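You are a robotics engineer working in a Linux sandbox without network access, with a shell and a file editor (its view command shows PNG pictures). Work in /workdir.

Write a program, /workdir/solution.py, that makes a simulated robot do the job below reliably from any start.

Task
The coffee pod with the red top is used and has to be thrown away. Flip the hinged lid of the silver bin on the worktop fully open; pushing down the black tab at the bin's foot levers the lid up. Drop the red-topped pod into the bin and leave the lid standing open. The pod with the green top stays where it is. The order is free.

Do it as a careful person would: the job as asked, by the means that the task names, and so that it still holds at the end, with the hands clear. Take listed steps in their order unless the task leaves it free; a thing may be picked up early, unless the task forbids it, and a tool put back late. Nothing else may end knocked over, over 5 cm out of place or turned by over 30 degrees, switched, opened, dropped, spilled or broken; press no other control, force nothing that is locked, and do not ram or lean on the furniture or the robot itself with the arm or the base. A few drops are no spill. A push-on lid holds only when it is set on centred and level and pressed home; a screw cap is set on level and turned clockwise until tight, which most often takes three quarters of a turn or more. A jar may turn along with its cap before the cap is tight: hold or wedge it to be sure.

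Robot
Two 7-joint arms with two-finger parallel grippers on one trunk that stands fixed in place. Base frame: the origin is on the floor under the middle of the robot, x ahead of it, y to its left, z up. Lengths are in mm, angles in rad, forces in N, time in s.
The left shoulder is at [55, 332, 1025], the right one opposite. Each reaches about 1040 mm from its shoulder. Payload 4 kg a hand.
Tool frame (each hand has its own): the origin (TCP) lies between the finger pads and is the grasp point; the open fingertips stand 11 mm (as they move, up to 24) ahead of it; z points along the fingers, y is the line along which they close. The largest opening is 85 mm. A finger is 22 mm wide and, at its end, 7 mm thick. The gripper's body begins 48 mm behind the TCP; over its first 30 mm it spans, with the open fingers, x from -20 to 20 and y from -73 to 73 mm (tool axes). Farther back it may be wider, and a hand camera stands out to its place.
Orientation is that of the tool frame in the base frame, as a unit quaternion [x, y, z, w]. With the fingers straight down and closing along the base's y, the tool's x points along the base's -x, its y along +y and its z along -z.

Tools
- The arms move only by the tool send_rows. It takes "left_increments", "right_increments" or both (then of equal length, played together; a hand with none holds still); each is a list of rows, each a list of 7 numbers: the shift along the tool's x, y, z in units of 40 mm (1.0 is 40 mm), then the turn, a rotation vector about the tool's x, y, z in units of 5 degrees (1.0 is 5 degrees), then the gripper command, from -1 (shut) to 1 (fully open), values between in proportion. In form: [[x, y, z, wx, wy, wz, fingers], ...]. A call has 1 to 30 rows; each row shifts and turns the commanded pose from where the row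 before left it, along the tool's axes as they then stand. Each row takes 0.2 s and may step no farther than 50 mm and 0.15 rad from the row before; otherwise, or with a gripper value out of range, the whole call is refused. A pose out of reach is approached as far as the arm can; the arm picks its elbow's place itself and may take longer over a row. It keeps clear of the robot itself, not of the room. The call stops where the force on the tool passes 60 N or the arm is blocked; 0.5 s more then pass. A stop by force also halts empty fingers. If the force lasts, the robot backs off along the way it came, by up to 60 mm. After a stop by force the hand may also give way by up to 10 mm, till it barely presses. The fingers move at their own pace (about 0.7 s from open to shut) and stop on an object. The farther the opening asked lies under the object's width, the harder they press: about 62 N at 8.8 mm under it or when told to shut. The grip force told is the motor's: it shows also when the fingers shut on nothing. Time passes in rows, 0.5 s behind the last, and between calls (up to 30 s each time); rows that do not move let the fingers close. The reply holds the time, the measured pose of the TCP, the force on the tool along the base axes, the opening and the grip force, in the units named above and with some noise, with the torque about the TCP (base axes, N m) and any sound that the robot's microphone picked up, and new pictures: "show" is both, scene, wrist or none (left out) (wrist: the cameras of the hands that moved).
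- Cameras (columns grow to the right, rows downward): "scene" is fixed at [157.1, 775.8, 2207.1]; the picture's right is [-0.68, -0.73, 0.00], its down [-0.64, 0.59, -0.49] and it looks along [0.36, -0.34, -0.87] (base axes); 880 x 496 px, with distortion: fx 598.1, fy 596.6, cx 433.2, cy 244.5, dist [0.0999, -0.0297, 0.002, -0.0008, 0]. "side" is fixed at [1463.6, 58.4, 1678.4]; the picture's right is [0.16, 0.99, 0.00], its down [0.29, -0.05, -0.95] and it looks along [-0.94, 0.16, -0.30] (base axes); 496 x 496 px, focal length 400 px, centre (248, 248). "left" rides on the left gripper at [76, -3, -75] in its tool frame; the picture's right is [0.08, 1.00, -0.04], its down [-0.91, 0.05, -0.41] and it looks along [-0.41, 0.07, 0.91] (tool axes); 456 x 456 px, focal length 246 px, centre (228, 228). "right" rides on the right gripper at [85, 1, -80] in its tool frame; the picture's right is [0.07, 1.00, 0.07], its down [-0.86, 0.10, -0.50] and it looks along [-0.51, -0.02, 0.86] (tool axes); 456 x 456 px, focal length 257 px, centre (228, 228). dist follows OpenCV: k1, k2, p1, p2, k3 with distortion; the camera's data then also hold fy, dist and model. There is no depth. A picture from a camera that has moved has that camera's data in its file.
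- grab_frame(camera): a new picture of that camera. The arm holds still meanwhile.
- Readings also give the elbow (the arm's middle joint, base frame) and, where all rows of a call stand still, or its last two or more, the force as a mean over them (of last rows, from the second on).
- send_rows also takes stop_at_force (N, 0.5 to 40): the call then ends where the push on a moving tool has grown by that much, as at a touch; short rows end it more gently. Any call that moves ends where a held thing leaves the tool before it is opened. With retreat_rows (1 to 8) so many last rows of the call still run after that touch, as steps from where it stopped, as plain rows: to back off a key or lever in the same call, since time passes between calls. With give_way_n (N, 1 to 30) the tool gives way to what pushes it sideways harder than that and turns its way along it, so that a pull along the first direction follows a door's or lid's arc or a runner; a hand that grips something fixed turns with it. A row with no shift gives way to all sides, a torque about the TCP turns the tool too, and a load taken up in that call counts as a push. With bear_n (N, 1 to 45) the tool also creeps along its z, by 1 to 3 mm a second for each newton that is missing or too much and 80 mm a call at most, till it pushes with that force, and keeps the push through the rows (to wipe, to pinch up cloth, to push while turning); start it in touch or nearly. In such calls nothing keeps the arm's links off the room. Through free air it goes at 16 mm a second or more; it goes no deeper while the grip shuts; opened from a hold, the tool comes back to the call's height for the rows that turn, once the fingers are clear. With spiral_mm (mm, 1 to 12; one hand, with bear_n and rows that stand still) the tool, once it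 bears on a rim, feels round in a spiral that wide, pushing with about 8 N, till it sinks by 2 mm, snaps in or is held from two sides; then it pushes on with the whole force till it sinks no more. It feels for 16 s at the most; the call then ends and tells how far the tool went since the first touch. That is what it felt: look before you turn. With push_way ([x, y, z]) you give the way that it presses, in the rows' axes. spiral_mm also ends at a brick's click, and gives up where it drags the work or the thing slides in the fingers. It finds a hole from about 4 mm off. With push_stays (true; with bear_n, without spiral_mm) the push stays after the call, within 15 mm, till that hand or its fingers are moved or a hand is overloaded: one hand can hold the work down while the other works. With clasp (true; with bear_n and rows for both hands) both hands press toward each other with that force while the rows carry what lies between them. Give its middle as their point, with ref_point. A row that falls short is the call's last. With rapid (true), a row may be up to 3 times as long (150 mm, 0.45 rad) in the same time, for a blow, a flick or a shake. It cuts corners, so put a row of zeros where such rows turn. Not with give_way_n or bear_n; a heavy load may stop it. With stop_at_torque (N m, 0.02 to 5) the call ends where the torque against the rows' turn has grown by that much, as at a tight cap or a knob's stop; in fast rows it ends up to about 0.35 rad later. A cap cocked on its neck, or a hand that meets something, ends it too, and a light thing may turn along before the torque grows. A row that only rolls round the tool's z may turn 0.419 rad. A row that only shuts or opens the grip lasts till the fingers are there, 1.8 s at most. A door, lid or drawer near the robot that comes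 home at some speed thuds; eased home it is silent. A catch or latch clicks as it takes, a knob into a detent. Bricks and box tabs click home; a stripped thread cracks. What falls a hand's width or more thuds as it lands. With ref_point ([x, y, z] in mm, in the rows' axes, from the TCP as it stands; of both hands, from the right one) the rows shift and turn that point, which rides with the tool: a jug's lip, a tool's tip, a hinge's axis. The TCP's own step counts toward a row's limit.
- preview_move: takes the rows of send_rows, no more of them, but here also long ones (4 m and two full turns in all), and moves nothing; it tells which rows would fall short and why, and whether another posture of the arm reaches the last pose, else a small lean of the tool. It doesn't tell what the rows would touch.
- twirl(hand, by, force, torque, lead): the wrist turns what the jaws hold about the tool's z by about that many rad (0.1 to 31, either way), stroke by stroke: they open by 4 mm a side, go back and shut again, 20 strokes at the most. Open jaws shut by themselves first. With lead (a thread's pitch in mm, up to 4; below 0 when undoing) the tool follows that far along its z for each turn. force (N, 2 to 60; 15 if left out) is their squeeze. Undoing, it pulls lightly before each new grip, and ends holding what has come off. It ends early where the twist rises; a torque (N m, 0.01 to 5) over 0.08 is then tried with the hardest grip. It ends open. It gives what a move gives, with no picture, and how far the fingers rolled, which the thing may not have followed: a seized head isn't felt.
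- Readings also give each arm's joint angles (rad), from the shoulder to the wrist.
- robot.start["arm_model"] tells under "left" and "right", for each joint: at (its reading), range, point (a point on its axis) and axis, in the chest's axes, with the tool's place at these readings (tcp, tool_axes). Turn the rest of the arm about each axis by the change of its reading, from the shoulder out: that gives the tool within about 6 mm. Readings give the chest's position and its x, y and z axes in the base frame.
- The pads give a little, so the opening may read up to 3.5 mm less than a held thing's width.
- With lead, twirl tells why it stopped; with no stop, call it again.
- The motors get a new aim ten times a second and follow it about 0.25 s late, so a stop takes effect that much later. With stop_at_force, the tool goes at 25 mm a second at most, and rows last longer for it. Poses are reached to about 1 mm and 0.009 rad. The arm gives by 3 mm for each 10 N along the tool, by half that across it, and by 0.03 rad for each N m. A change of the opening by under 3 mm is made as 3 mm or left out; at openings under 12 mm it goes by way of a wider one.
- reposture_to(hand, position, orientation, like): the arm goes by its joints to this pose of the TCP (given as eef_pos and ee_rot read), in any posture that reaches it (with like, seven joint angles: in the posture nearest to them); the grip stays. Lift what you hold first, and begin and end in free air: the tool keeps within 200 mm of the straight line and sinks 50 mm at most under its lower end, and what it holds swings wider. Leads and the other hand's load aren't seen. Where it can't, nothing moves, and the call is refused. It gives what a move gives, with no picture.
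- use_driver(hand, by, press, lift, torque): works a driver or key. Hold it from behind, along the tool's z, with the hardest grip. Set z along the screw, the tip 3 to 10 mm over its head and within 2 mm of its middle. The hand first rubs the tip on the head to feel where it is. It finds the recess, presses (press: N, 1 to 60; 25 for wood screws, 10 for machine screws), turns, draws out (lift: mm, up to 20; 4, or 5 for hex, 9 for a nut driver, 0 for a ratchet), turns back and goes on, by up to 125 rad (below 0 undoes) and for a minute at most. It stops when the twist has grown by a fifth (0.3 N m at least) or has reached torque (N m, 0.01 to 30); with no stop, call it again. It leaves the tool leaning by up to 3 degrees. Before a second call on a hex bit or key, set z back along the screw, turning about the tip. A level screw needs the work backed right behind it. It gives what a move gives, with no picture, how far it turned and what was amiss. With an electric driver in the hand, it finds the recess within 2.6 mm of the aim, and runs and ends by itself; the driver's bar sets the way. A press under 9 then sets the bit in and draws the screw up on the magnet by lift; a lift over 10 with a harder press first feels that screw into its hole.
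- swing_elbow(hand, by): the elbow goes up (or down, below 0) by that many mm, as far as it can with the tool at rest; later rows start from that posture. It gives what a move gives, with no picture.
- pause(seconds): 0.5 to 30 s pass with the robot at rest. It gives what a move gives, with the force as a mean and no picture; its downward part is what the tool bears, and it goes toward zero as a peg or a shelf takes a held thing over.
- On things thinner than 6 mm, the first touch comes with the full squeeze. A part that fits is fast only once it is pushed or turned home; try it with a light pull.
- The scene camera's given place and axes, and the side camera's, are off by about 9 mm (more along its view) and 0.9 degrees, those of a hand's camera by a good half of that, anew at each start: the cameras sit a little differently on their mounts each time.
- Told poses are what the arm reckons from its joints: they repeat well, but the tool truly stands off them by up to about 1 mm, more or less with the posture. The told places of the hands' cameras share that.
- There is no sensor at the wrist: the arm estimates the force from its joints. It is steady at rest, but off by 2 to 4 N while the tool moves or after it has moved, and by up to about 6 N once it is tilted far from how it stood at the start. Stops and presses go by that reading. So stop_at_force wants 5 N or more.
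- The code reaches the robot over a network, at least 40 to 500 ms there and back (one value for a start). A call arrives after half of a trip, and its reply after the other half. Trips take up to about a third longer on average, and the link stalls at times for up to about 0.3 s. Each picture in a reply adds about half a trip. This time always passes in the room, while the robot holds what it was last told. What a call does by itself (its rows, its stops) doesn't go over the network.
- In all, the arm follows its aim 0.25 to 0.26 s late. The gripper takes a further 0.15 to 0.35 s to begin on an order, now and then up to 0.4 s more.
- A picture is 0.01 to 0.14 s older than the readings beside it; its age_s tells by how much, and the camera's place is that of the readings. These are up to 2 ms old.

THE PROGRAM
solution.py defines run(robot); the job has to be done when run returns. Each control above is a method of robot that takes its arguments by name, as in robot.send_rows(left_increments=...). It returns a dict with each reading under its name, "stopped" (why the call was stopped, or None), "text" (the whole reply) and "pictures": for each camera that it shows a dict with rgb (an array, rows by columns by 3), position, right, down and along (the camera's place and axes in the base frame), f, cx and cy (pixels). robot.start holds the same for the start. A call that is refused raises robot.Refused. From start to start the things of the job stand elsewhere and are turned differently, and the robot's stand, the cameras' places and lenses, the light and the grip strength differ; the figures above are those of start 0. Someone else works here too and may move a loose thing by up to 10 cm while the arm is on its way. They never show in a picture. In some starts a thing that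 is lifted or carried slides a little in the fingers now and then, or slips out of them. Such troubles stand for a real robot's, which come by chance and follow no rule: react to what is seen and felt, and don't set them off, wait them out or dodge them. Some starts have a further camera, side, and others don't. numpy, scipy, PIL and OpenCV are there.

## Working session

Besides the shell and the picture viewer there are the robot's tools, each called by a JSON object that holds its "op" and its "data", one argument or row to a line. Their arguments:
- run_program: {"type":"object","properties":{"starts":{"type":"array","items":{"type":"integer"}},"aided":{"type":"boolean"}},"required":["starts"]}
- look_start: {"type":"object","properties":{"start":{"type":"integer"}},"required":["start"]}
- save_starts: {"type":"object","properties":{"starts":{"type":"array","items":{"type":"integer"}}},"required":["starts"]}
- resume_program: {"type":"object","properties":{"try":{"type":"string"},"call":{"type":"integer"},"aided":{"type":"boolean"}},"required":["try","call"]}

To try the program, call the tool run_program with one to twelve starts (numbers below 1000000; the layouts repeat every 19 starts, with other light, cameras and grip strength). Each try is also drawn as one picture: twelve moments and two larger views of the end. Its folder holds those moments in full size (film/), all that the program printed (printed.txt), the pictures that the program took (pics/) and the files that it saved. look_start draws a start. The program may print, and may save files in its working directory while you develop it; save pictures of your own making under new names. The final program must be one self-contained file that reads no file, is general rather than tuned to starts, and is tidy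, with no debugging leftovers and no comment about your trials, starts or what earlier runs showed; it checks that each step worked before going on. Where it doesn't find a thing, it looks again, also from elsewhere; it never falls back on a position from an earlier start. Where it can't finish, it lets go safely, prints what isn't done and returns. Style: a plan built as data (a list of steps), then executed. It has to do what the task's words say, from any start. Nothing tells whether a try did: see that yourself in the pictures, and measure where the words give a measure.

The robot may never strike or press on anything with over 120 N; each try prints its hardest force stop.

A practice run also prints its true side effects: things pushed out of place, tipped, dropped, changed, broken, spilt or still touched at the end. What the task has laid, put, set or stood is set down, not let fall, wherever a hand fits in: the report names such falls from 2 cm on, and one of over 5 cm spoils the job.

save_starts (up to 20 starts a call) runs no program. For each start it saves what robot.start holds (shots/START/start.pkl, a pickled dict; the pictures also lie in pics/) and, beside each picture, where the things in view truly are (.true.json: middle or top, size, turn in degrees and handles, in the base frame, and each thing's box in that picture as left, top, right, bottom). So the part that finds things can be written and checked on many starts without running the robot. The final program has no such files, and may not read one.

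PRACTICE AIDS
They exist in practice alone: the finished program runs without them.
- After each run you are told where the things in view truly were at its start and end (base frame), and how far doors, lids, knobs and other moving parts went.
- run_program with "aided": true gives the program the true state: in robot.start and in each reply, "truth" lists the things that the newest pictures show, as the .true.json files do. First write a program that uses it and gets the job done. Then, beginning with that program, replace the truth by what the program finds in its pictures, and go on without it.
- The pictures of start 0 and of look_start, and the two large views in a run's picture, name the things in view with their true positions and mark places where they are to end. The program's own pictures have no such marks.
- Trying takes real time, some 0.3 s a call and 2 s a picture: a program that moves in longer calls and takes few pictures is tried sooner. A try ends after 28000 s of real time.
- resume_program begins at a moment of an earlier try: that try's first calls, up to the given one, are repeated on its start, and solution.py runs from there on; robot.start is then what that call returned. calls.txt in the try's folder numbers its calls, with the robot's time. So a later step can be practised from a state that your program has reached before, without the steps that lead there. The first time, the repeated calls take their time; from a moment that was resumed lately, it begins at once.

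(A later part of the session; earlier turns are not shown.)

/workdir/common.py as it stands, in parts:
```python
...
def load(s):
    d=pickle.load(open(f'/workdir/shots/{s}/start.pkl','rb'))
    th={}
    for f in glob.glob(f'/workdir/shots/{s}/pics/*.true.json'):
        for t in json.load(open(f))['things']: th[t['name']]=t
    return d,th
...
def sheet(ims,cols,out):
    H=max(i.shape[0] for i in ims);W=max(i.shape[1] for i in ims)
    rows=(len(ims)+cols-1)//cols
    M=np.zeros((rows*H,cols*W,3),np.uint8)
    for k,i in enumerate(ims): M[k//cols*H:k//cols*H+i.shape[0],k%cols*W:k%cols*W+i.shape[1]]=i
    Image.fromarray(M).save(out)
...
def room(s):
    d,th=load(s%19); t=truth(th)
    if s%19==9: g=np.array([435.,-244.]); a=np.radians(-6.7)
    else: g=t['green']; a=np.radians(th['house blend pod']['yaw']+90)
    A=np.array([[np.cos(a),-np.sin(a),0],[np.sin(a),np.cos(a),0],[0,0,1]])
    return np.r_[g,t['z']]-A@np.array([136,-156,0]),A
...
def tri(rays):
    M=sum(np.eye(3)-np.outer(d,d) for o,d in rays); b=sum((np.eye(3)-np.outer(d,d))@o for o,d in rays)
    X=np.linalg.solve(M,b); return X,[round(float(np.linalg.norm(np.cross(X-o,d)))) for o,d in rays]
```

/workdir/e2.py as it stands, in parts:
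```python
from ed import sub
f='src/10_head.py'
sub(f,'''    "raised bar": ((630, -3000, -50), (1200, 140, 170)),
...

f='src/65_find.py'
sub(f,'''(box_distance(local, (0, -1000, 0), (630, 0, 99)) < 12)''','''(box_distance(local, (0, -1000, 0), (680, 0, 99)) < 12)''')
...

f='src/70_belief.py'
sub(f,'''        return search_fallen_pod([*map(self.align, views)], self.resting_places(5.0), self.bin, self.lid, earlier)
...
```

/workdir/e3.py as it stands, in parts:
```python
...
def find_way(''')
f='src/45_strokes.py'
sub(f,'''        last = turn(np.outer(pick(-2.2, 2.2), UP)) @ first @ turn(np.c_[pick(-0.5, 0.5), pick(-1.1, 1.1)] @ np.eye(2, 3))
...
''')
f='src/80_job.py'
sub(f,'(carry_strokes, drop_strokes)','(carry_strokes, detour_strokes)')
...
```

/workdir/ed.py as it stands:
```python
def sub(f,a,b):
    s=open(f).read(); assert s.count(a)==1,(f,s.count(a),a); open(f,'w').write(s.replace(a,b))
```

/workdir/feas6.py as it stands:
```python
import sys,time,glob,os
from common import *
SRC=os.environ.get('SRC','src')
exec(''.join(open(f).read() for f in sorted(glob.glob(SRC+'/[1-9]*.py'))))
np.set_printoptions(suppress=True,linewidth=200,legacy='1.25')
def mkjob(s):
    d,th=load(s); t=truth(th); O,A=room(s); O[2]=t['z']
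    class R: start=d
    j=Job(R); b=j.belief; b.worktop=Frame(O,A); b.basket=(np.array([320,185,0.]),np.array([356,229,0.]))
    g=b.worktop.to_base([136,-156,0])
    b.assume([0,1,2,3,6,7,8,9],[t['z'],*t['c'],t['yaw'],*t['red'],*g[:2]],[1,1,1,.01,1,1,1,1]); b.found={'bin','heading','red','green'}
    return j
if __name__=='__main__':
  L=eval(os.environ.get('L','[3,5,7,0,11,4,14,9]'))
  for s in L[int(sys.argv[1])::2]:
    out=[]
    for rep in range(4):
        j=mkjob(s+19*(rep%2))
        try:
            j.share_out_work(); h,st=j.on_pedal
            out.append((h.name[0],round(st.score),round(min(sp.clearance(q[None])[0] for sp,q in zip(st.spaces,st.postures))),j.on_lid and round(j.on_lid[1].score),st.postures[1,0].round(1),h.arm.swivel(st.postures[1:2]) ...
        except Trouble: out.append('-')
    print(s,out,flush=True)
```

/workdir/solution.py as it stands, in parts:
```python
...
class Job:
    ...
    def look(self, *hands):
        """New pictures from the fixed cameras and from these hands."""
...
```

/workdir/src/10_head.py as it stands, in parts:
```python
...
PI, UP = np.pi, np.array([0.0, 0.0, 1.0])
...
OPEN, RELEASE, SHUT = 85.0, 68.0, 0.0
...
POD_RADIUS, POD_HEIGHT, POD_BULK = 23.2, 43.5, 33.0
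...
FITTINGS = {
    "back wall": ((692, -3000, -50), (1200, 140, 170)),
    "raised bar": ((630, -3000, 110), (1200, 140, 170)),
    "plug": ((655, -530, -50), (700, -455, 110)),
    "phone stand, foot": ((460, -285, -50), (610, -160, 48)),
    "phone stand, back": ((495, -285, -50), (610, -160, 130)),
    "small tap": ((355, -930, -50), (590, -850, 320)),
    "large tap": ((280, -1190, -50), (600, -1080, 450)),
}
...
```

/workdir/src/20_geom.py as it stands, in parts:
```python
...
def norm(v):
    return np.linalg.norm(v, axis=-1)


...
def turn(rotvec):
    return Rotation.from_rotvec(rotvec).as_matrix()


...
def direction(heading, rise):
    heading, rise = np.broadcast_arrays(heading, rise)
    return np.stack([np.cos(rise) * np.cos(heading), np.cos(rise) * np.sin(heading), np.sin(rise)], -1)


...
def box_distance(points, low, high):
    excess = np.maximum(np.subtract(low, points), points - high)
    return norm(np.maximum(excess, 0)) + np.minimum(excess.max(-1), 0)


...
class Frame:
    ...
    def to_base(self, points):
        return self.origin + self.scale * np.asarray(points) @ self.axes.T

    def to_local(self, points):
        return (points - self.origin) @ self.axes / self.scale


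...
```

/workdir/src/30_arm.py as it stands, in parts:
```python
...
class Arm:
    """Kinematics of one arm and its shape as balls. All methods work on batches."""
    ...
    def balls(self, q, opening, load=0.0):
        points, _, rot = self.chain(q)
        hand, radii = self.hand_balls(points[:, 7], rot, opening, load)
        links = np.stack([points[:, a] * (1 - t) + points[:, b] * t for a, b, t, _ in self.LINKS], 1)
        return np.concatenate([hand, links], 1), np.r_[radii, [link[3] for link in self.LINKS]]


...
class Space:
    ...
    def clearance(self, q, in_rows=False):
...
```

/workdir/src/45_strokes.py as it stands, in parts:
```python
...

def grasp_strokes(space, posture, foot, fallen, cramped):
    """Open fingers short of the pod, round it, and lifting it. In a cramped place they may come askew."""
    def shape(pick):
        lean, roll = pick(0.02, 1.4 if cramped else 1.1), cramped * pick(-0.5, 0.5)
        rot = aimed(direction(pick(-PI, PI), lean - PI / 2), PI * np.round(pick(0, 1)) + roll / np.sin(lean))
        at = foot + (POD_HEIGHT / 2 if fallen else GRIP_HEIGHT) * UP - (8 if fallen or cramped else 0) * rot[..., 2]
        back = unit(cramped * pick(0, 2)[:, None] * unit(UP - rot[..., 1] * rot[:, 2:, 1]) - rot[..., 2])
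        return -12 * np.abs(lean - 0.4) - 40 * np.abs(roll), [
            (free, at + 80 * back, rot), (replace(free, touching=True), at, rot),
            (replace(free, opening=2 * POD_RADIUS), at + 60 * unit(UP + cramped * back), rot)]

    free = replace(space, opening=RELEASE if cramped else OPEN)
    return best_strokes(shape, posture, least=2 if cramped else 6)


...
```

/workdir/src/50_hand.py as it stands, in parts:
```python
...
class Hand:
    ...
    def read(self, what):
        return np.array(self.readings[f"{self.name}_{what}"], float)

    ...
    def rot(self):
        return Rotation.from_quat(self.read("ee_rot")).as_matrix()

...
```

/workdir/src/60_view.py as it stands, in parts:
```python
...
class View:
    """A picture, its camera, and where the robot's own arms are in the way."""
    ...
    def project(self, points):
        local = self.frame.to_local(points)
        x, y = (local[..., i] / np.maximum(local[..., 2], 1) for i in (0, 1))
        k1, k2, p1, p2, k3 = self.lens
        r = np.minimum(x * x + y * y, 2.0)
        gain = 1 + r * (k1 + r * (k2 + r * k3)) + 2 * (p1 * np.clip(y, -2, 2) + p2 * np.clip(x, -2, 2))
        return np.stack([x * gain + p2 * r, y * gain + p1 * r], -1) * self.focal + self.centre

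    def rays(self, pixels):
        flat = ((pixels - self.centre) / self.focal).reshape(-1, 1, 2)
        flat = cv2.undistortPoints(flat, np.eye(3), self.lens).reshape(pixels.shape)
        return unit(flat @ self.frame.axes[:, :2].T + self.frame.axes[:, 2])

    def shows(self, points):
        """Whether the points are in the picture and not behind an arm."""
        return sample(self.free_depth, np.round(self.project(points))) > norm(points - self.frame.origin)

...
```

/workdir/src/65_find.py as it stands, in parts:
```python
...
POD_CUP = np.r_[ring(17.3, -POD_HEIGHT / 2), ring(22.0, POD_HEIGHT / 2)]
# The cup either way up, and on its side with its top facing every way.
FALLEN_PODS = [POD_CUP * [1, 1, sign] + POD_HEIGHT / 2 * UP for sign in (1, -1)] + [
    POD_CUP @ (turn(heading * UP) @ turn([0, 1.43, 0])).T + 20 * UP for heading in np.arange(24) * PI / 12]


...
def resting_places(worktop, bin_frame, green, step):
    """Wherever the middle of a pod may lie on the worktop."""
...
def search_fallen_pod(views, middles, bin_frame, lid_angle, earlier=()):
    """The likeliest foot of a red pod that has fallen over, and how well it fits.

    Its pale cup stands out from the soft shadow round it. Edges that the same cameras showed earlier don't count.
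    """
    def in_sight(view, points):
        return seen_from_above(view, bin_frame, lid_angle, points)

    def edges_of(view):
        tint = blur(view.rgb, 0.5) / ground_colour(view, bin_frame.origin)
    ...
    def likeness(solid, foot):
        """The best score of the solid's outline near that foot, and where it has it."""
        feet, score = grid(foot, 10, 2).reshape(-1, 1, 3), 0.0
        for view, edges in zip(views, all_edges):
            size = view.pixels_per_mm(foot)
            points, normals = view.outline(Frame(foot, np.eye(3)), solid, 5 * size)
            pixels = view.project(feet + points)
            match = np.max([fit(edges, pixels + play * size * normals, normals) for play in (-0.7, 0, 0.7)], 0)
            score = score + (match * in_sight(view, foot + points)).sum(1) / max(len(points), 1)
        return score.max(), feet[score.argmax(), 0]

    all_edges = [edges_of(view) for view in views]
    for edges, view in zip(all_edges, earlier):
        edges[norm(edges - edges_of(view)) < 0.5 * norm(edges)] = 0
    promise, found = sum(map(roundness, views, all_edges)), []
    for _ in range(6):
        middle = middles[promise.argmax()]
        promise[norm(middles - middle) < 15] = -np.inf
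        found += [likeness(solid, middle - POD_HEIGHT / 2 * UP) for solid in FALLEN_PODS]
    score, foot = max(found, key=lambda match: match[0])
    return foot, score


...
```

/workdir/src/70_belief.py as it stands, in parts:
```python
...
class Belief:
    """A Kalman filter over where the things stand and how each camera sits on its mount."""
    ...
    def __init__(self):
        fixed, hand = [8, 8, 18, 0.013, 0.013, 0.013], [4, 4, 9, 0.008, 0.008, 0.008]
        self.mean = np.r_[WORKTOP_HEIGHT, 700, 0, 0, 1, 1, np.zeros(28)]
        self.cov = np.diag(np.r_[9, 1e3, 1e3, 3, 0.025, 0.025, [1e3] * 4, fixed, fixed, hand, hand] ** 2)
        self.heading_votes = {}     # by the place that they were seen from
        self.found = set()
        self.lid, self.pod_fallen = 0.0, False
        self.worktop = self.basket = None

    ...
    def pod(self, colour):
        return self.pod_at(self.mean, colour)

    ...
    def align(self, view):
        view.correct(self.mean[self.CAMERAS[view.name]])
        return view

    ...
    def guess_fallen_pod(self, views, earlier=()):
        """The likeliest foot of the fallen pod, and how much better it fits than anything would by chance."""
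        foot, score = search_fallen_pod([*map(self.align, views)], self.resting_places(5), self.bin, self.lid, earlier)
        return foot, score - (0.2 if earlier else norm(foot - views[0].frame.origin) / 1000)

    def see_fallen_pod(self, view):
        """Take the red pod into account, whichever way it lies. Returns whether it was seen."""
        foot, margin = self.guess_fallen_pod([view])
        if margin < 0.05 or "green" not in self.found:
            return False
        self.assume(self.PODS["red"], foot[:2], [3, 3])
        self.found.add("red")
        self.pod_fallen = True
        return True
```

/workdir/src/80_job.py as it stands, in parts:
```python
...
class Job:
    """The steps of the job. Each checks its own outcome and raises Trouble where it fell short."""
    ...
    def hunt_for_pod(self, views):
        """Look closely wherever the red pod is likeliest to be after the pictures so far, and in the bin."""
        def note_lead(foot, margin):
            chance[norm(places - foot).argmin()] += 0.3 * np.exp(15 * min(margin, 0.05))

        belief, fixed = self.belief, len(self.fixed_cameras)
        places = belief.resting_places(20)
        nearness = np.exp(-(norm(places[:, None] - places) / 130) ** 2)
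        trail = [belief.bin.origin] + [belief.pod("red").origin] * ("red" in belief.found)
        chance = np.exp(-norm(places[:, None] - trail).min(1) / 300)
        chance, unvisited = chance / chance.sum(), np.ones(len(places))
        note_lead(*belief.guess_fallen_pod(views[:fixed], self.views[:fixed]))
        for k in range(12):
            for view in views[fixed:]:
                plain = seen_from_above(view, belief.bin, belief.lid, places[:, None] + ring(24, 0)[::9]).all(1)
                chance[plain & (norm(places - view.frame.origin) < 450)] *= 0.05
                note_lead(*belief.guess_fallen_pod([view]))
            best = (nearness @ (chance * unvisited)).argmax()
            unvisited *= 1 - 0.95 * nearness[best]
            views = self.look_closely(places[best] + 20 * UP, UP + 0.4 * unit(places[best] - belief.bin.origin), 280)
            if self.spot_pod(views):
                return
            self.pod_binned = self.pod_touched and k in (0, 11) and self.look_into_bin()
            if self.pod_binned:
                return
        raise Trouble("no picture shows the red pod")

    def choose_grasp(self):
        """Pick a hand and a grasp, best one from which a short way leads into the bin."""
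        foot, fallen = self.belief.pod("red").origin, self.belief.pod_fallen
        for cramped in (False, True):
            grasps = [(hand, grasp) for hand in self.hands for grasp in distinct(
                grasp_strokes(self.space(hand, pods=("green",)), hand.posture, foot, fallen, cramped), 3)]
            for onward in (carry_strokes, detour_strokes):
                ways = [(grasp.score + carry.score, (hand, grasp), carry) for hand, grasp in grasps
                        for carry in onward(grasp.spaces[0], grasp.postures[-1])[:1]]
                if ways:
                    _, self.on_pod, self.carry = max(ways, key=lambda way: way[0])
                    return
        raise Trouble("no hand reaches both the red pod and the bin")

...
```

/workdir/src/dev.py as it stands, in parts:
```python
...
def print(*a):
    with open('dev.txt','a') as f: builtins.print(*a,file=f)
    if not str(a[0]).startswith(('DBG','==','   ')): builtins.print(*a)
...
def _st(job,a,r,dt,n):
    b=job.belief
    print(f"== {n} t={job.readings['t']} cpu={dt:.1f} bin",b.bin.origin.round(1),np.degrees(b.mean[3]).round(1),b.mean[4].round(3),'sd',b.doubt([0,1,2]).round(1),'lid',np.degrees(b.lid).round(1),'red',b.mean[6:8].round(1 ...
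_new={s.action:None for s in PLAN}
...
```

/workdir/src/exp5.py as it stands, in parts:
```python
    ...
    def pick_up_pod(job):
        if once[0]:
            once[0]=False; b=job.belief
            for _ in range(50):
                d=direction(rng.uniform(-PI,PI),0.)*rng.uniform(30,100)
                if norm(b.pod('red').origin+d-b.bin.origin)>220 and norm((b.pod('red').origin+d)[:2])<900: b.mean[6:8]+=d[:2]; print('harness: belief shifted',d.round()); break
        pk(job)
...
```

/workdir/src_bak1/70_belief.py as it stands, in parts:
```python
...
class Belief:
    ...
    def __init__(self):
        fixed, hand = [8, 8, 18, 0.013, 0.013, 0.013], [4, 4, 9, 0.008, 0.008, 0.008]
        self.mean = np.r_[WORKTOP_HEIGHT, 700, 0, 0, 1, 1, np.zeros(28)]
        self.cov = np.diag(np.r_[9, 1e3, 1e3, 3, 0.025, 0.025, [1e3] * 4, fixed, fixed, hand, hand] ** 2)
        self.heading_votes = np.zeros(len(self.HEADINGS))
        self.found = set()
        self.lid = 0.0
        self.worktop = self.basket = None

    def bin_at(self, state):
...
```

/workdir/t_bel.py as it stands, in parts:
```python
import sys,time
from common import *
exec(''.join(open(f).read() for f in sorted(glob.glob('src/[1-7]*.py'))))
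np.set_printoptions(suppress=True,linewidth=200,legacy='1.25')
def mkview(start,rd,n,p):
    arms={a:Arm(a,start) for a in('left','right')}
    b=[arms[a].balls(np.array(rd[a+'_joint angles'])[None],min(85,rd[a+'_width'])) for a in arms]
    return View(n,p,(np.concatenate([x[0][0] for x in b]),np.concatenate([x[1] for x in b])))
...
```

View /workdir/runs/029_start415/film.png

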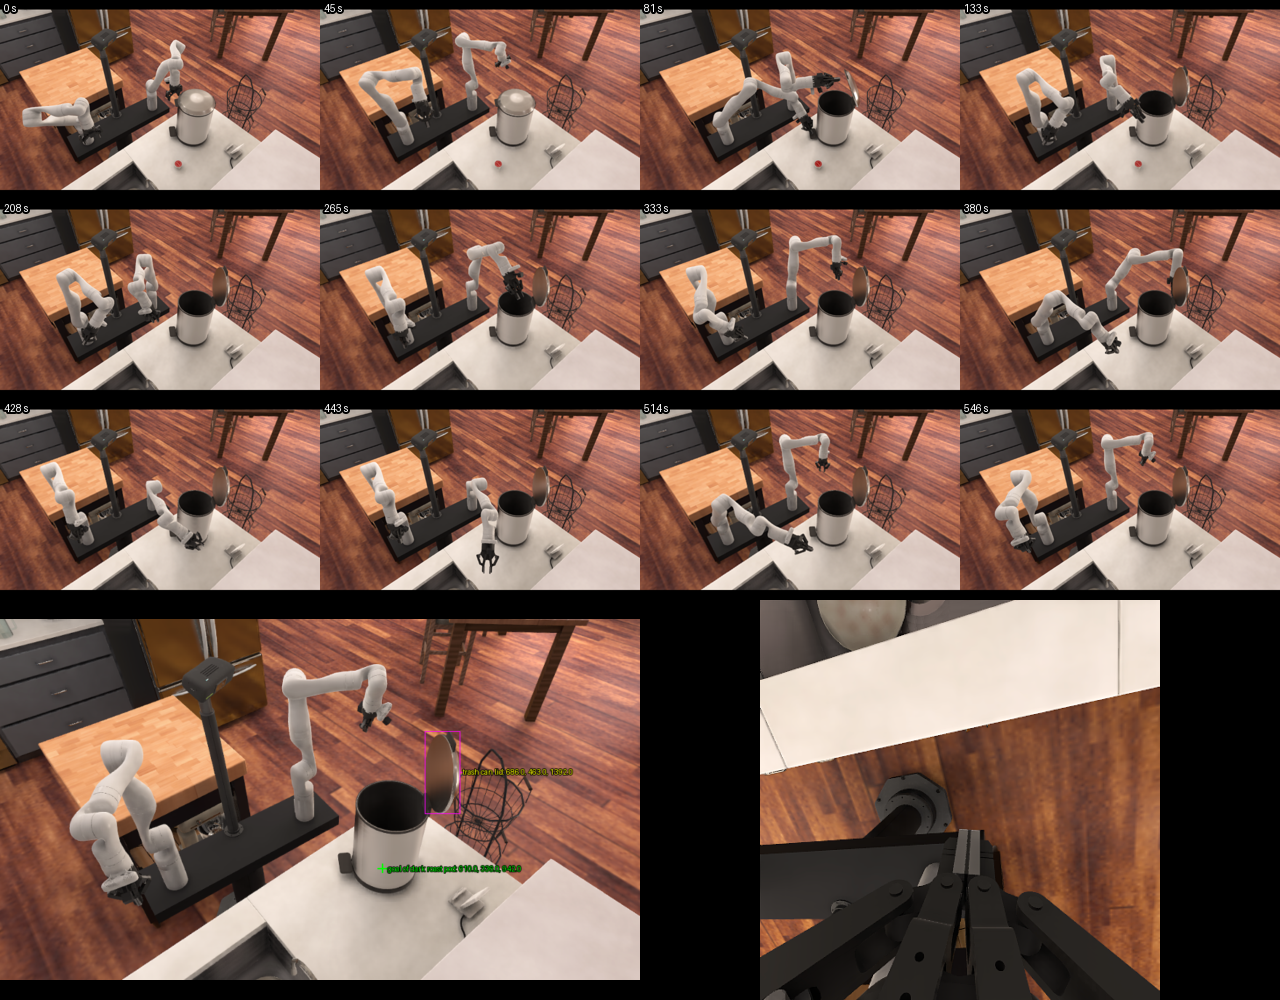

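```bash
cd /workdir && cat > t_415.py <<'E'
from t_bel import *
st,L=pickle.load(open('runs/029_start415/log.pkl','rb')); X=np.array([946,-178,938.]); ims=[]
W=Frame(*L[-1]['worktop']); print(W.to_local(X),W.origin,[ (k,box_distance(W.to_local(X),*b).round()) for k,b in FITTINGS.items()])
for i,e in enumerate(L):
    for n,p in e['pics']:
        b=Belief(); b.mean=e['mean']; v=b.align(mkview(st,e['rd'],n,p)); t=e['rd']['t']
        if (n in('left','right') and (150<t<200.5 or t>199 and v.shows(X[None])[0] and norm(X-v.frame.origin)<600)) or (n=='side' and 199<t<201):
            im=p['rgb'].copy(); cv2.circle(im,tuple(np.int32(v.project(X))),35,(0,255,0),1); ims.append(im); print(i,t,n,norm(X-v.frame.origin).round())
sheet(ims[:12],4,'v/a.png')
E
python t_415.py; python - <<'E'
import pickle,numpy as np
print(open('/workdir/runs/029_start415/calls.txt').read().split('\n')[78:96])
E
```

```text
[ 528.80696384 -875.93555454   19.18071552] [357.37900783 658.91411046 918.81928448] [('back wall', 163.0), ('raised bar', 136.0), ('plug', 368.0), ('phone stand, foot', 591.0), ('phone stand, back', 591.0), ('small tap', -26.0), ('large tap', 204.0)]
8 155.2 left 384.0
9 182.7 left 325.0
10 199.9 side 1641.0
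10 199.9 left 462.0
17 280.3 left 296.0
18 288.1 left 378.0
33 434.8 left 300.0
34 442.7 left 375.0
37 487.9 right 395.0
['79 208.8 s grab_frame', '80 209.4 s grab_frame', '81 215.2 s reposture_to', '82 218.6 s reposture_to', '83 221.0 s reposture_to', '84 221.4 s grab_frame', '85 222.1 s grab_frame', '86 222.9 s grab_frame', '87 226.0 s reposture_to', '88 227.8 s reposture_to', '89 229.9 s reposture_to', '90 232.5 s reposture_to', '91 232.9 s grab_frame', '92 233.6 s grab_frame', '93 234.3 s grab_frame', '94 239.9 s reposture_to', '95 240.3 s grab_frame', '96 240.9 s grab_frame']
```

View /workdir/v/a.png

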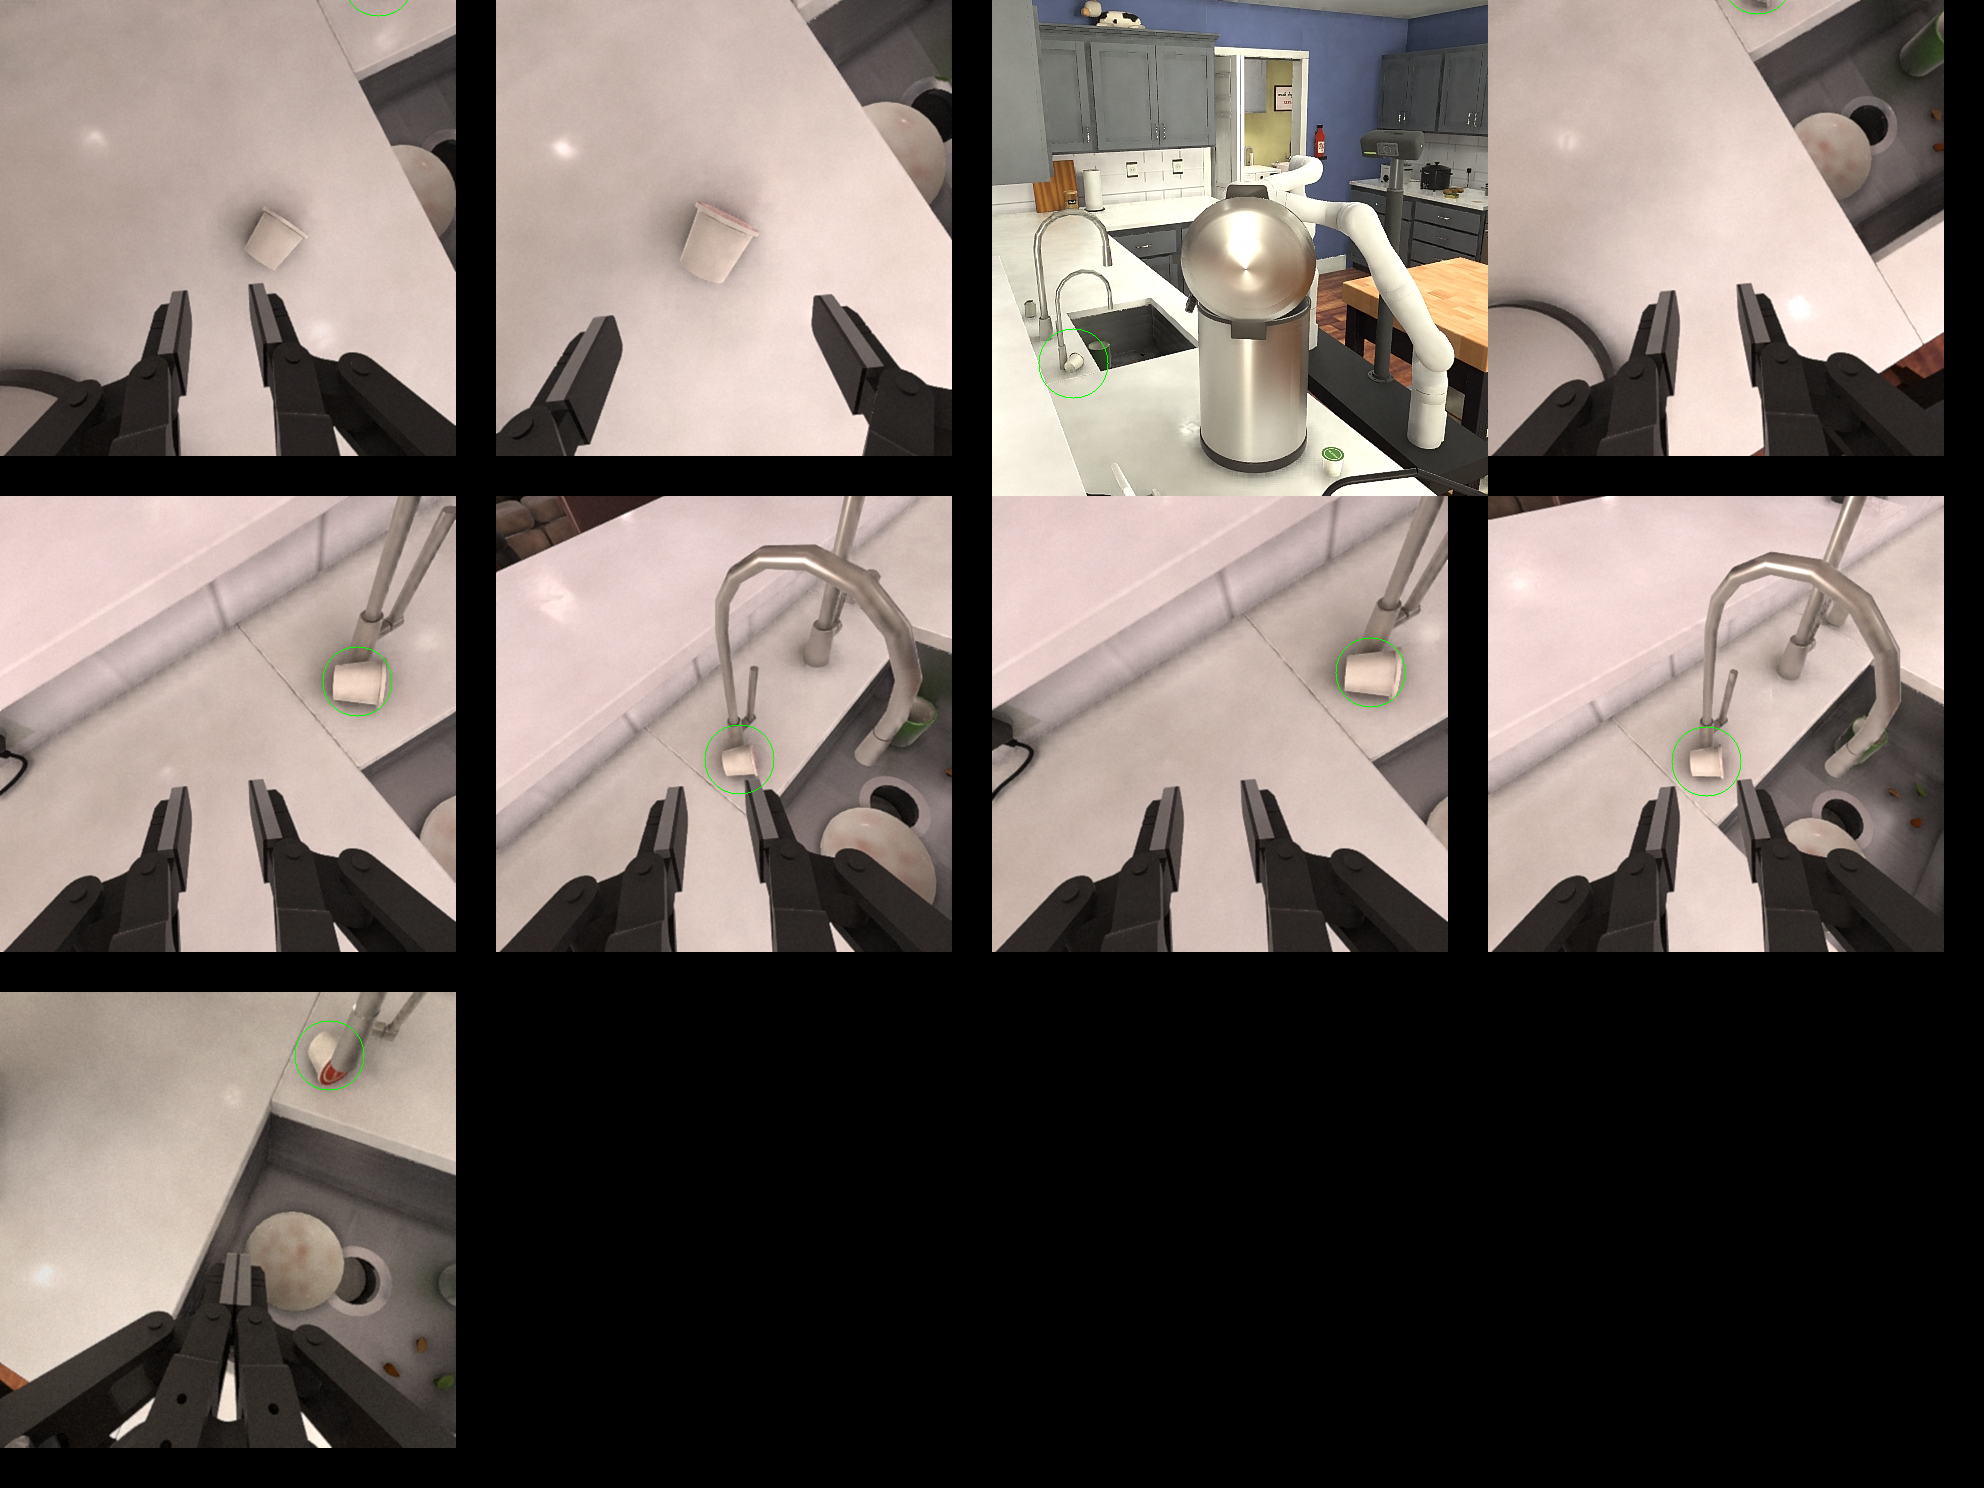

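```bash
cd /workdir && cat > t_sl.py <<'E'
from t_bel import *
import re
for f in sorted(glob.glob('runs/*/dev.txt')):
    t=open(f).read()
    if 'not in the fingers' not in t: continue
    s=int(f.split('start')[1].split('/')[0]); W=Frame(*room(s)); o=[]
    for l in t.split('\n'):
        m=re.match(r'== pick_up_pod.* red \[(.*?)\]',l)
        if m: o.append(str(W.to_local(np.r_[[float(x) for x in m[1].split()],0])[:2].round()))
        if 'not in the fingers' in l: o.append('SLIP:'+l[:4])
        if 'thud' in l: o.append('thud')
        m=re.match(r'DBG grip (\S+) (\S+) (\S+)',l)
        if m and float(m[3])>3 and float(m[2])>10: o.append(f'{m[2]}/{m[3]}')
        if 'Not done' in l: o.append('FAIL')
    print(f[5:-8],s%19,*o)
E
python t_sl.py | cut -c1-330; cat src/exp5.py
```

```text
017_start229 1 43.9/38.2 [ 233. -694.] SLIP:drop 44.9/38.0 [  51. -900.] SLIP:drop
017_start230 2 47.4/50.6 [ 359. -663.] SLIP:drop 57.0/84.5 [ 280. -538.] SLIP:drop 43.3/32.2 [ 337. -688.]
017_start231 3 46.4/64.6 [  50. -598.] SLIP:drop 52.6/67.7 [ 311. -507.] SLIP:drop 45.2/43.5 [ 224. -578.]
017_start232 4 45.1/37.4 [ 215. -728.] SLIP:drop 58.1/54.6 [ 235. -546.] SLIP:drop 43.0/26.6 [ 114. -449.] 42.3/52.4
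017_start240 12 [ 241. -585.] 44.5/28.3 [ 241. -585.] SLIP:drop 56.3/61.0 [ 102. -760.] SLIP:drop 41.9/18.0 41.9/44.7 [  46. -644.] SLIP:drop 48.8/53.0 [ 561. -491.]
017_start241 13 [ 329. -715.] 46.0/29.0 [ 329. -715.] SLIP:drop 56.7/30.9 [ 261. -602.] SLIP:drop
017_start242 14 44.4/18.9 44.9/31.9 [  67. -598.] SLIP:drop 46.0/25.7 [  21. -771.] SLIP:drop FAIL
017_start243 15 44.4/18.7 44.4/32.1 [ 143. -755.] SLIP:drop 42.4/18.0 42.4/32.0 [  99. -835.] SLIP:drop
017_start244 16 [ 366. -615.] 47.6/45.9 [ 366. -615.] SLIP:drop 49.2/60.0 [ 430. -349.] SLIP:drop 46.0/38.5 [ 361. -507.] SLIP:drop 40.8/16.4 40.8/35.3 [ 445. -611.] SLIP:drop 46.0/36.3 [ 458. -529.]
017_start246 18 46.3/49.1 [ 207. -734.] SLIP:drop 50.4/66.9 [ 219. -778.] SLIP:drop 58.3/75.8 [ 142. -729.]
018_start248 1 43.9/23.6 43.9/37.7 [ 233. -694.] SLIP:drop 43.6/22.7 43.6/39.2 [ 236. -704.]
018_start253 6 46.4/54.7 [ 218. -708.] SLIP:drop 45.6/59.8 [ 224. -806.] 44.4/54.8 [ 223. -808.] FAIL
018_start255 8 46.8/33.2 [ 291. -750.] SLIP:drop 47.2/36.7 [ 605. -472.] 46.0/31.4 [ 603. -471.] 45.1/42.1
026_start1092 9 45.6/26.4 [ 211. -749.] SLIP:pick 44.0/16.1 45.2/26.9 [ 208. -744.] SLIP:drop 58.8/28.8 [ 269. -760.] thud
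026_start306 2 45.2/13.8 45.2/24.6 45.2/24.5 [ 361. -663.] thud SLIP:drop 58.0/27.1 [ 169. -694.] thud SLIP:drop 45.2/16.2 45.2/25.9 [  71. -524.] thud
027_start408 9 46.8/80.6 46.8/78.8 [ 210. -750.] SLIP:drop 56.9/95.8 [ 123. -577.] thud
029_start415 16 46.0/17.1 47.2/27.0 [ 367. -613.] SLIP:drop 56.5/28.8 [ 340. -666.] thud SLIP:drop FAIL
029_start428 10 46.0/25.4 [ 179. -743.] SLIP:pick 42.4/18.1 42.4/36.8 [  91. -812.] thud

# practice harness: imitates slips, a missing side camera and a moved pod; logs the truth
_run5=run
def run(robot):
    rng=np.random.default_rng(int(robot.start['pictures']['scene']['rgb'].sum()))
    left=[2]; TR={}
    noside=rng.random()<0.4; moved=rng.random()<0.5
    print('harness: noside',noside,'moved',moved)
    class R:
        start=dict(robot.start,pictures={k:v for k,v in robot.start['pictures'].items() if k!='side' or not noside})
        def __getattr__(s,k): return getattr(robot,k)
        def grab_frame(s,camera):
            r=robot.grab_frame(camera=camera); t=r.get('truth') or []; t=t.get('things',t) if isinstance(t,dict) else t
            for x in t:
                if x['name']=='dark roast pod' and norm(np.array(x['centre'])-TR.get('p',0))>3: TR['p']=np.array(x['centre']); print('TRUE pod',x['centre'])
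            return r
    sd=Hand.send
    def send(h,rows,**o):
        if h.holds() and left[0] and len(rows)>12:
            left[0]-=1; k=int(len(rows)*rng.uniform(0,.6)); sd(h,rows[:k]); o=h.opening; h.grip(60.); h.grip(o); print("harness: let fall from",h.pos.round()); return "left the tool"
        return sd(h,rows,**o)
    Hand.send=send
    sw=Hand.swing
    def swing(h,q):
        if h.holds() and left[0] and rng.random()<0.6:
            left[0]-=1; sw(h,h.posture+(q-h.posture)*rng.uniform(.1,.8)); o=h.opening; h.grip(60.); h.grip(o); print('harness: let fall from',h.pos.round())
        return sw(h,q)
    Hand.swing=swing
    global PLAN
    pk=[s.action for s in PLAN if s.action.__name__=='pick_up_pod'][0]; once=[moved]
    def pick_up_pod(job):
        if once[0]:
            once[0]=False; b=job.belief
            for _ in range(50):
                d=direction(rng.uniform(-PI,PI),0.)*rng.uniform(30,100)
                if norm(b.pod('red').origin+d-b.bin.origin)>220 and norm((b.pod('red').origin+d)[:2])<900: b.mean[6:8]+=d[:2]; print('harness: belief shifted',d.round()); break
        pk(job)
    PLAN=[replace(s,action=pick_up_pod) if s.action is pk else s for s in PLAN]
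    _run5(R())
```

```bash
cd /workdir && cat > t_tap.py <<'E'
from t_bel import *
st,L=pickle.load(open('runs/029_start415/log.pkl','rb')); W=Frame(*L[-1]['worktop']); T=Frame(*room(415))
def R(i,uv):
    n,p=L[i]['pics'][-1]; b=Belief(); b.mean=L[-1]['mean']; v=b.align(mkview(st,L[i]['rd'],n,p)); return v.frame.origin,v.rays(np.array(uv,float))
for name,obs in {'collar top':[(17,(372,615-496)),(18,(734-496,722-496))],'lever root':[(17,(392,625-496)),(18,(747-496,721-496)),(37,(382,1030-992))],'lever top':[(17,(447,510-496)),(18,(753-496,668-496))],'pod':[(17,(360,683-496)),(18,(739-496,762-496)),(37,(329,1057-992))]}.items():
    X,e=tri([R(*o) for o in obs]); print(name,X.round(),e,W.to_local(X).round(),T.to_local(X).round())
for i,uv in((17,(363,655-496)),):
    o,d=R(i,uv); X=o+d*(919-o[2])/d[2]; print('foot',W.to_local(X).round(),T.to_local(X).round())
for uv in((868-496,756-496),(905-496,680-496),(870-496,580-496),(790-496,555-496),(722-496,600-496)):
    o,d=R(18,uv); ol,dl=T.to_local(o),d@T.axes; print('arch',(ol+dl*(-890-ol[1])/dl[1]).round())
E=[]
for d in sorted(glob.glob('runs/02[679]*')):
    s=int(d.split('start')[1]); w=Frame(*pickle.load(open(d+'/log.pkl','rb'))[1][-1]['worktop']); E.append(w.to_local(Frame(*room(s)).to_base([555,-890,0]))[:2]-[555,-890])
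E=np.array(E); print(E.mean(0),E.std(0),np.abs(E-E.mean(0)).max(0))
E
python t_tap.py; cat t_neg.py | head -30
```

```text
collar top [ 966. -192. 1000.] [1, 1] [ 548. -892.   82.] [ 543. -889.   82.]
lever root [ 968. -220.  969.] [1, 2, 1] [ 548. -920.   50.] [ 543. -918.   51.]
lever top [ 977. -241. 1053.] [0, 0] [ 555. -941.  134.] [ 550. -938.  135.]
pod [ 945. -178.  937.] [2, 2, 1] [ 528. -876.   18.] [ 523. -873.   19.]
foot [ 561. -913.    0.] [ 556. -911.    1.]
arch [ 397. -890.  169.]
arch [ 404. -890.  248.]
arch [ 439. -890.  291.]
arch [ 482. -890.  292.]
arch [ 537. -890.  250.]
[ 7.12218241 -0.72522903] [4.63837501 5.09722415] [11.07192807 21.10108473]
from t_bel import *
ims=[]
for d in sys.argv[2:]:
    st,L=pickle.load(open(d+'/log.pkl','rb')); o=[]
    for i,e in enumerate(L[:-1]):
        b=Belief(); b.mean=L[i+1]['mean'].copy(); W=Frame(*L[-1]['worktop'])
        for n,p in e['pics']:
            if n in('left','right'):
                v=b.align(mkview(st,e['rd'],n,p)); f,sc=search_fallen_pod([v],W,b.bin,e['lid'],[b.pod(c).origin for c in b.PODS])
                o.append(f'{sc:.2f}'+(str(W.to_local(f)[:2].round()) if sc>.2 else ''))
                if sc>.2:
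                    im=(v.rgb*255).astype(np.uint8); cv2.circle(im,tuple(v.project(f+20*UP).astype(int)),int(40*v.pixels_per_mm(f)),(255,0,255)); ims.append(im)
    print(d[-3:],*o,flush=True)
if ims: sheet(ims,4,sys.argv[1])
```

```bash
cd /workdir && python - <<'E'
from ed import sub
sub('src/10_head.py','''    "small tap": ((355, -930, -50), (590, -850, 320)),
''','''    "small tap, stem and lever": ((540, -960, -50), (570, -882, 320)),
    "small tap, spout": ((365, -925, 145), (585, -855, 320)),
''')
sub('src/65_find.py','''# The cup either way up, and on its side with its top facing every way.
FALLEN_PODS = [POD_CUP * [1, 1, sign] + POD_HEIGHT / 2 * UP for sign in (1, -1)] + [
    POD_CUP @ (turn(heading * UP) @ turn([0, 1.43, 0])).T + 20 * UP for heading in np.arange(24) * PI / 12]
''','''# The cup and its axis: either way up, and on its side with its top facing every way.
FALLEN_PODS = [(POD_CUP * [1, 1, sign] + POD_HEIGHT / 2 * UP, sign * UP) for sign in (1, -1)] + [
    (POD_CUP @ (turn(heading * UP) @ turn([0, 1.43, 0])).T + 20 * UP, direction(heading, 0.0))
    for heading in np.arange(24) * PI / 12]
''')
sub('src/65_find.py','''"""The likeliest foot of a red pod that has fallen over, and how well it fits.''','''"""The likeliest foot of a red pod that has fallen over, how well it fits, and its axis.''')
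sub('src/65_find.py','''        found += [likeness(solid, middle - POD_HEIGHT / 2 * UP) for solid in FALLEN_PODS]
    score, foot = max(found, key=lambda match: match[0])
    return foot, score
''','''        found += [(*likeness(solid, middle - POD_HEIGHT / 2 * UP), axis) for solid, axis in FALLEN_PODS]
    return max(found, key=lambda match: match[1])
''')
sub('src/65_find.py','''        """The best score of the solid's outline near that foot, and where it has it."""''','''        """Where near that foot the solid's outline fits best, and how well."""''')
sub('src/65_find.py','''        return score.max(), feet[score.argmax(), 0]

    all_edges''','''        return feet[score.argmax(), 0], score.max()

    all_edges''')
sub('src/70_belief.py','''        self.lid, self.pod_fallen = 0.0, False
''','''        self.lid = 0.0
        self.fallen_axis = None     # of the red pod, once it has fallen
''')
sub('src/70_belief.py','''        """The likeliest foot of the fallen pod, and how much better it fits than anything would by chance."""
        foot, score = search_fallen_pod([*map(self.align, views)], self.resting_places(5), self.bin, self.lid, earlier)
        return foot, score - (0.2 if earlier else norm(foot - views[0].frame.origin) / 1000)
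''','''        """The likeliest foot of the fallen pod, how much better it fits than anything by chance, and its axis."""
        views = [self.align(view) for view in views]
        foot, score, axis = search_fallen_pod(views, self.resting_places(5), self.bin, self.lid, earlier)
        return foot, score - (0.2 if earlier else norm(foot - views[0].frame.origin) / 1000), axis
''')
sub('src/70_belief.py','foot, margin = self.guess_fallen_pod([view])','foot, margin, axis = self.guess_fallen_pod([view])')
sub('src/70_belief.py','self.pod_fallen = True','self.fallen_axis = axis')
sub('src/80_job.py','''        def note_lead(foot, margin):
            chance''','''        def note_lead(views, earlier=()):
            foot, margin, _ = belief.guess_fallen_pod(views, earlier)
            chance''')
sub('src/80_job.py','note_lead(*belief.guess_fallen_pod(views[:fixed], self.views[:fixed]))','note_lead(views[:fixed], self.views[:fixed])')
sub('src/80_job.py','note_lead(*belief.guess_fallen_pod([view]))','note_lead([view])')
sub('src/80_job.py','foot, fallen = self.belief.pod("red").origin, self.belief.pod_fallen','foot, axis = self.belief.pod("red").origin, self.belief.fallen_axis')
sub('src/80_job.py','hand.posture, foot, fallen, cramped)','hand.posture, foot, axis, cramped)')
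sub('src/45_strokes.py','''def grasp_strokes(space, posture, foot, fallen, cramped):
    """Open fingers short of the pod, round it, and lifting it. In a cramped place they may come askew."""
''','''def grasp_strokes(space, posture, foot, fallen_axis, cramped):
    """Open fingers short of the pod, round it, and lifting it.

    A fallen pod is best taken across its axis, not corner to corner. In a cramped place the fingers may come askew.
    """
''')
sub('src/45_strokes.py','''        return -12 * np.abs(lean - 0.4) - 40 * np.abs(roll), [
''','''        skew = np.arcsin(np.abs(rot[..., 1] @ fallen_axis).clip(0, 1)) if fallen else 0.0
        return -12 * np.abs(lean - 0.4) - 40 * np.abs(roll) - 50 * np.sin(2 * skew) - 8 * skew, [
''')
sub('src/45_strokes.py','''    free = replace(space, opening=RELEASE if cramped else OPEN)
''','''    fallen, free = fallen_axis is not None, replace(space, opening=RELEASE if cramped else OPEN)
''')
E
cat > t_415b.py <<'E'
from feas6 import *
def mkview(start,rd,n,p):
    arms={a:Arm(a,start) for a in('left','right')}
    b=[arms[a].balls(np.array(rd[a+'_joint angles'])[None],min(85,rd[a+'_width'])) for a in arms]
    return View(n,p,(np.concatenate([x[0][0] for x in b]),np.concatenate([x[1] for x in b])))
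st,L=pickle.load(open('runs/029_start415/log.pkl','rb'))
class R: start=st
for i in list(range(8,len(L)))[int(sys.argv[1])::2]:
    e=L[i]; j=Job(R); j.readings.update(e['rd']); b=j.belief; b.mean=e['mean'].copy(); b.cov=e['cov'].copy(); b.lid=e['lid']; b.worktop=Frame(*e['worktop']); b.basket=(np.array([320,185,0.]),np.array([356,229,0.])); b.found={'bin','heading','red','green'}
    n,p=e['pics'][-1]; v=mkview(st,e['rd'],n,p); f,m,a=b.guess_fallen_pod([v]); 
    if m>-0.03: print(i,n,f.round(),round(m,2),a.round(2))
    if b.see_fallen_pod(v):
        try:
            j.choose_grasp(); h,s=j.on_pod; print('   ',h.name,round(s.score),'open',s.spaces[0].opening,'z',s.rot[0][:,2].round(2),'skew',round(s.rot[0][:,1]@a,2),[round(sp.clearance(q[None])[0]) for sp,q in zip(s.spaces,s.postures)],len(j.carry.pos),round(j.carry.score))
        except Trouble as t: print('   ',t)
E
sh build.sh; time sh par.sh t_415b.py; cat v/b.txt
```

```text
undefined set() unused set()
long []
8 left [750.  18. 919.] 0.28 [ 0.5  -0.87  0.  ]
    left 31 open 85.0 z [ 0.59  0.34 -0.74] skew 1.0 [73, 37, 68] 12 -19
18 left [ 944. -174.  919.] 0.05 [-0.71 -0.71  0.  ]
    left -56 open 68.0 z [ 0.75 -0.54 -0.38] skew 0.95 [24, 2, 10] 2 -36
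34 left [ 946. -176.  919.] 0.21 [-0.71 -0.71  0.  ]
    right -55 open 68.0 z [ 0.77 -0.51 -0.39] skew 0.94 [18, 2, 3] 2 -52
9 left [748.  17. 919.] 0.3 [ 0.5  -0.87  0.  ]
    left 31 open 85.0 z [ 0.55  0.31 -0.77] skew 1.0 [77, 39, 68] 12 -16
17 left [ 942. -177.  919.] 0.24 [-0.71 -0.71  0.  ]
    left -68 open 68.0 z [ 0.75 -0.55 -0.38] skew 0.93 [12, 2, 3] 2 -32
33 left [ 947. -178.  919.] 0.25 [-0.5  -0.87  0.  ]
    right -46 open 68.0 z [ 0.77 -0.5  -0.4 ] skew 0.97 [27, 2, 3] 2 -51
real	2m23.239s
user	4m28.025s
sys	0m0.818s
```

```bash
cd /workdir && grep -E " (15[0-9]|19[6-9]|20[0-3])\.[0-9]" runs/029_start415/calls.txt; cat > src/exp7.py <<'E'

# practice harness: go on from a logged moment
_start=Job.__init__
def _init(j,robot):
    st,L=pickle.load(open('/workdir/runs/029_start415/log.pkl','rb')); e=L[ENTRY]; now=robot.start
    type(robot).start=st; _start(j,robot); j.readings.update(now); b=j.belief
    for h in j.hands: h.opening=float(h.read('width'))
    b.mean=e['mean'].copy(); b.cov=e['cov'].copy(); b.lid=e['lid']; b.worktop=Frame(*e['worktop']); b.basket=(np.array([280,165,0.]),np.array([356,229,0.])); b.found={'bin','heading','red','green'}
    j.lid_open=j.pod_touched=True; j.on_pod=(j.hands[0],None); j.look(*j.hands)
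Job.__init__=_init
PLAN=PLAN[3:]
ENTRY=10
E
cat src/[1-9]*.py src/dev.py src/exp7.py | sed 's/x and (x\[0\].name/x and x[1] and (x[0].name/' > solution.py
```

```text
57 151.7 s send_rows
58 153.7 s send_rows
59 155.2 s send_rows
60 155.7 s grab_frame
61 156.3 s grab_frame
62 157.2 s grab_frame
71 196.8 s send_rows
72 198.3 s send_rows
73 199.9 s send_rows
74 200.3 s grab_frame
75 201.0 s grab_frame
76 201.7 s grab_frame
```

{"op": "resume_program", "data": {
  "try": "029_start415",
  "call": 73
}}

```text
start 415: the program ran to its end; ended at 359 s after 74 calls; force stops 0; side effects: none; picture: runs/030_start415/film.png
truly, at the start (base frame, mm): trash can lid middle [609.0, 335.0, 1281.0], turned to -0.0 degrees (shut 0.0, open 94.0); dark roast pod middle [771.0, 71.0, 940.0], turned -178.0 degrees; trash can pedal middle [532.0, 207.0, 957.0], turned to -0.0 degrees (shut 0.0, open 6.0); trash can middle [610.0, 336.0, 1091.0], turned -31.0 degrees; house blend pod middle [509.0, 511.0, 940.0], turned -86.0 degrees
truly, at the end (base frame, mm): trash can lid middle [686.0, 463.0, 1392.0], turned to 94.0 degrees (shut 0.0, open 94.0); house blend pod middle [509.0, 511.0, 940.0], turned -86.0 degrees
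truly, parts that move: trash can lid turns from 0 (shut) to 94 (open) degrees: -0 at the start, -0 to 94 on the way, 94 at the end; trash can pedal turns from 0 (shut) to 6 (open) degrees: -0 at the start, -0 to 6.5 on the way, -0 at the end; filter tap lever turns from 0 (shut) to 60 (open) degrees: 0 at the start, 0 to 0 on the way, 0 at the end; peninsula top drawer slides from 0 (shut) to 410 (open) mm: 0 at the start, 0 to 0 on the way, 0 at the end; kitchen faucet lever turns from 0 (shut) to 60 (open) degrees: 0 at the start, 0 to 0 on the way, 0 at the end
NOTE 337.9 send_rows heard: thud
```

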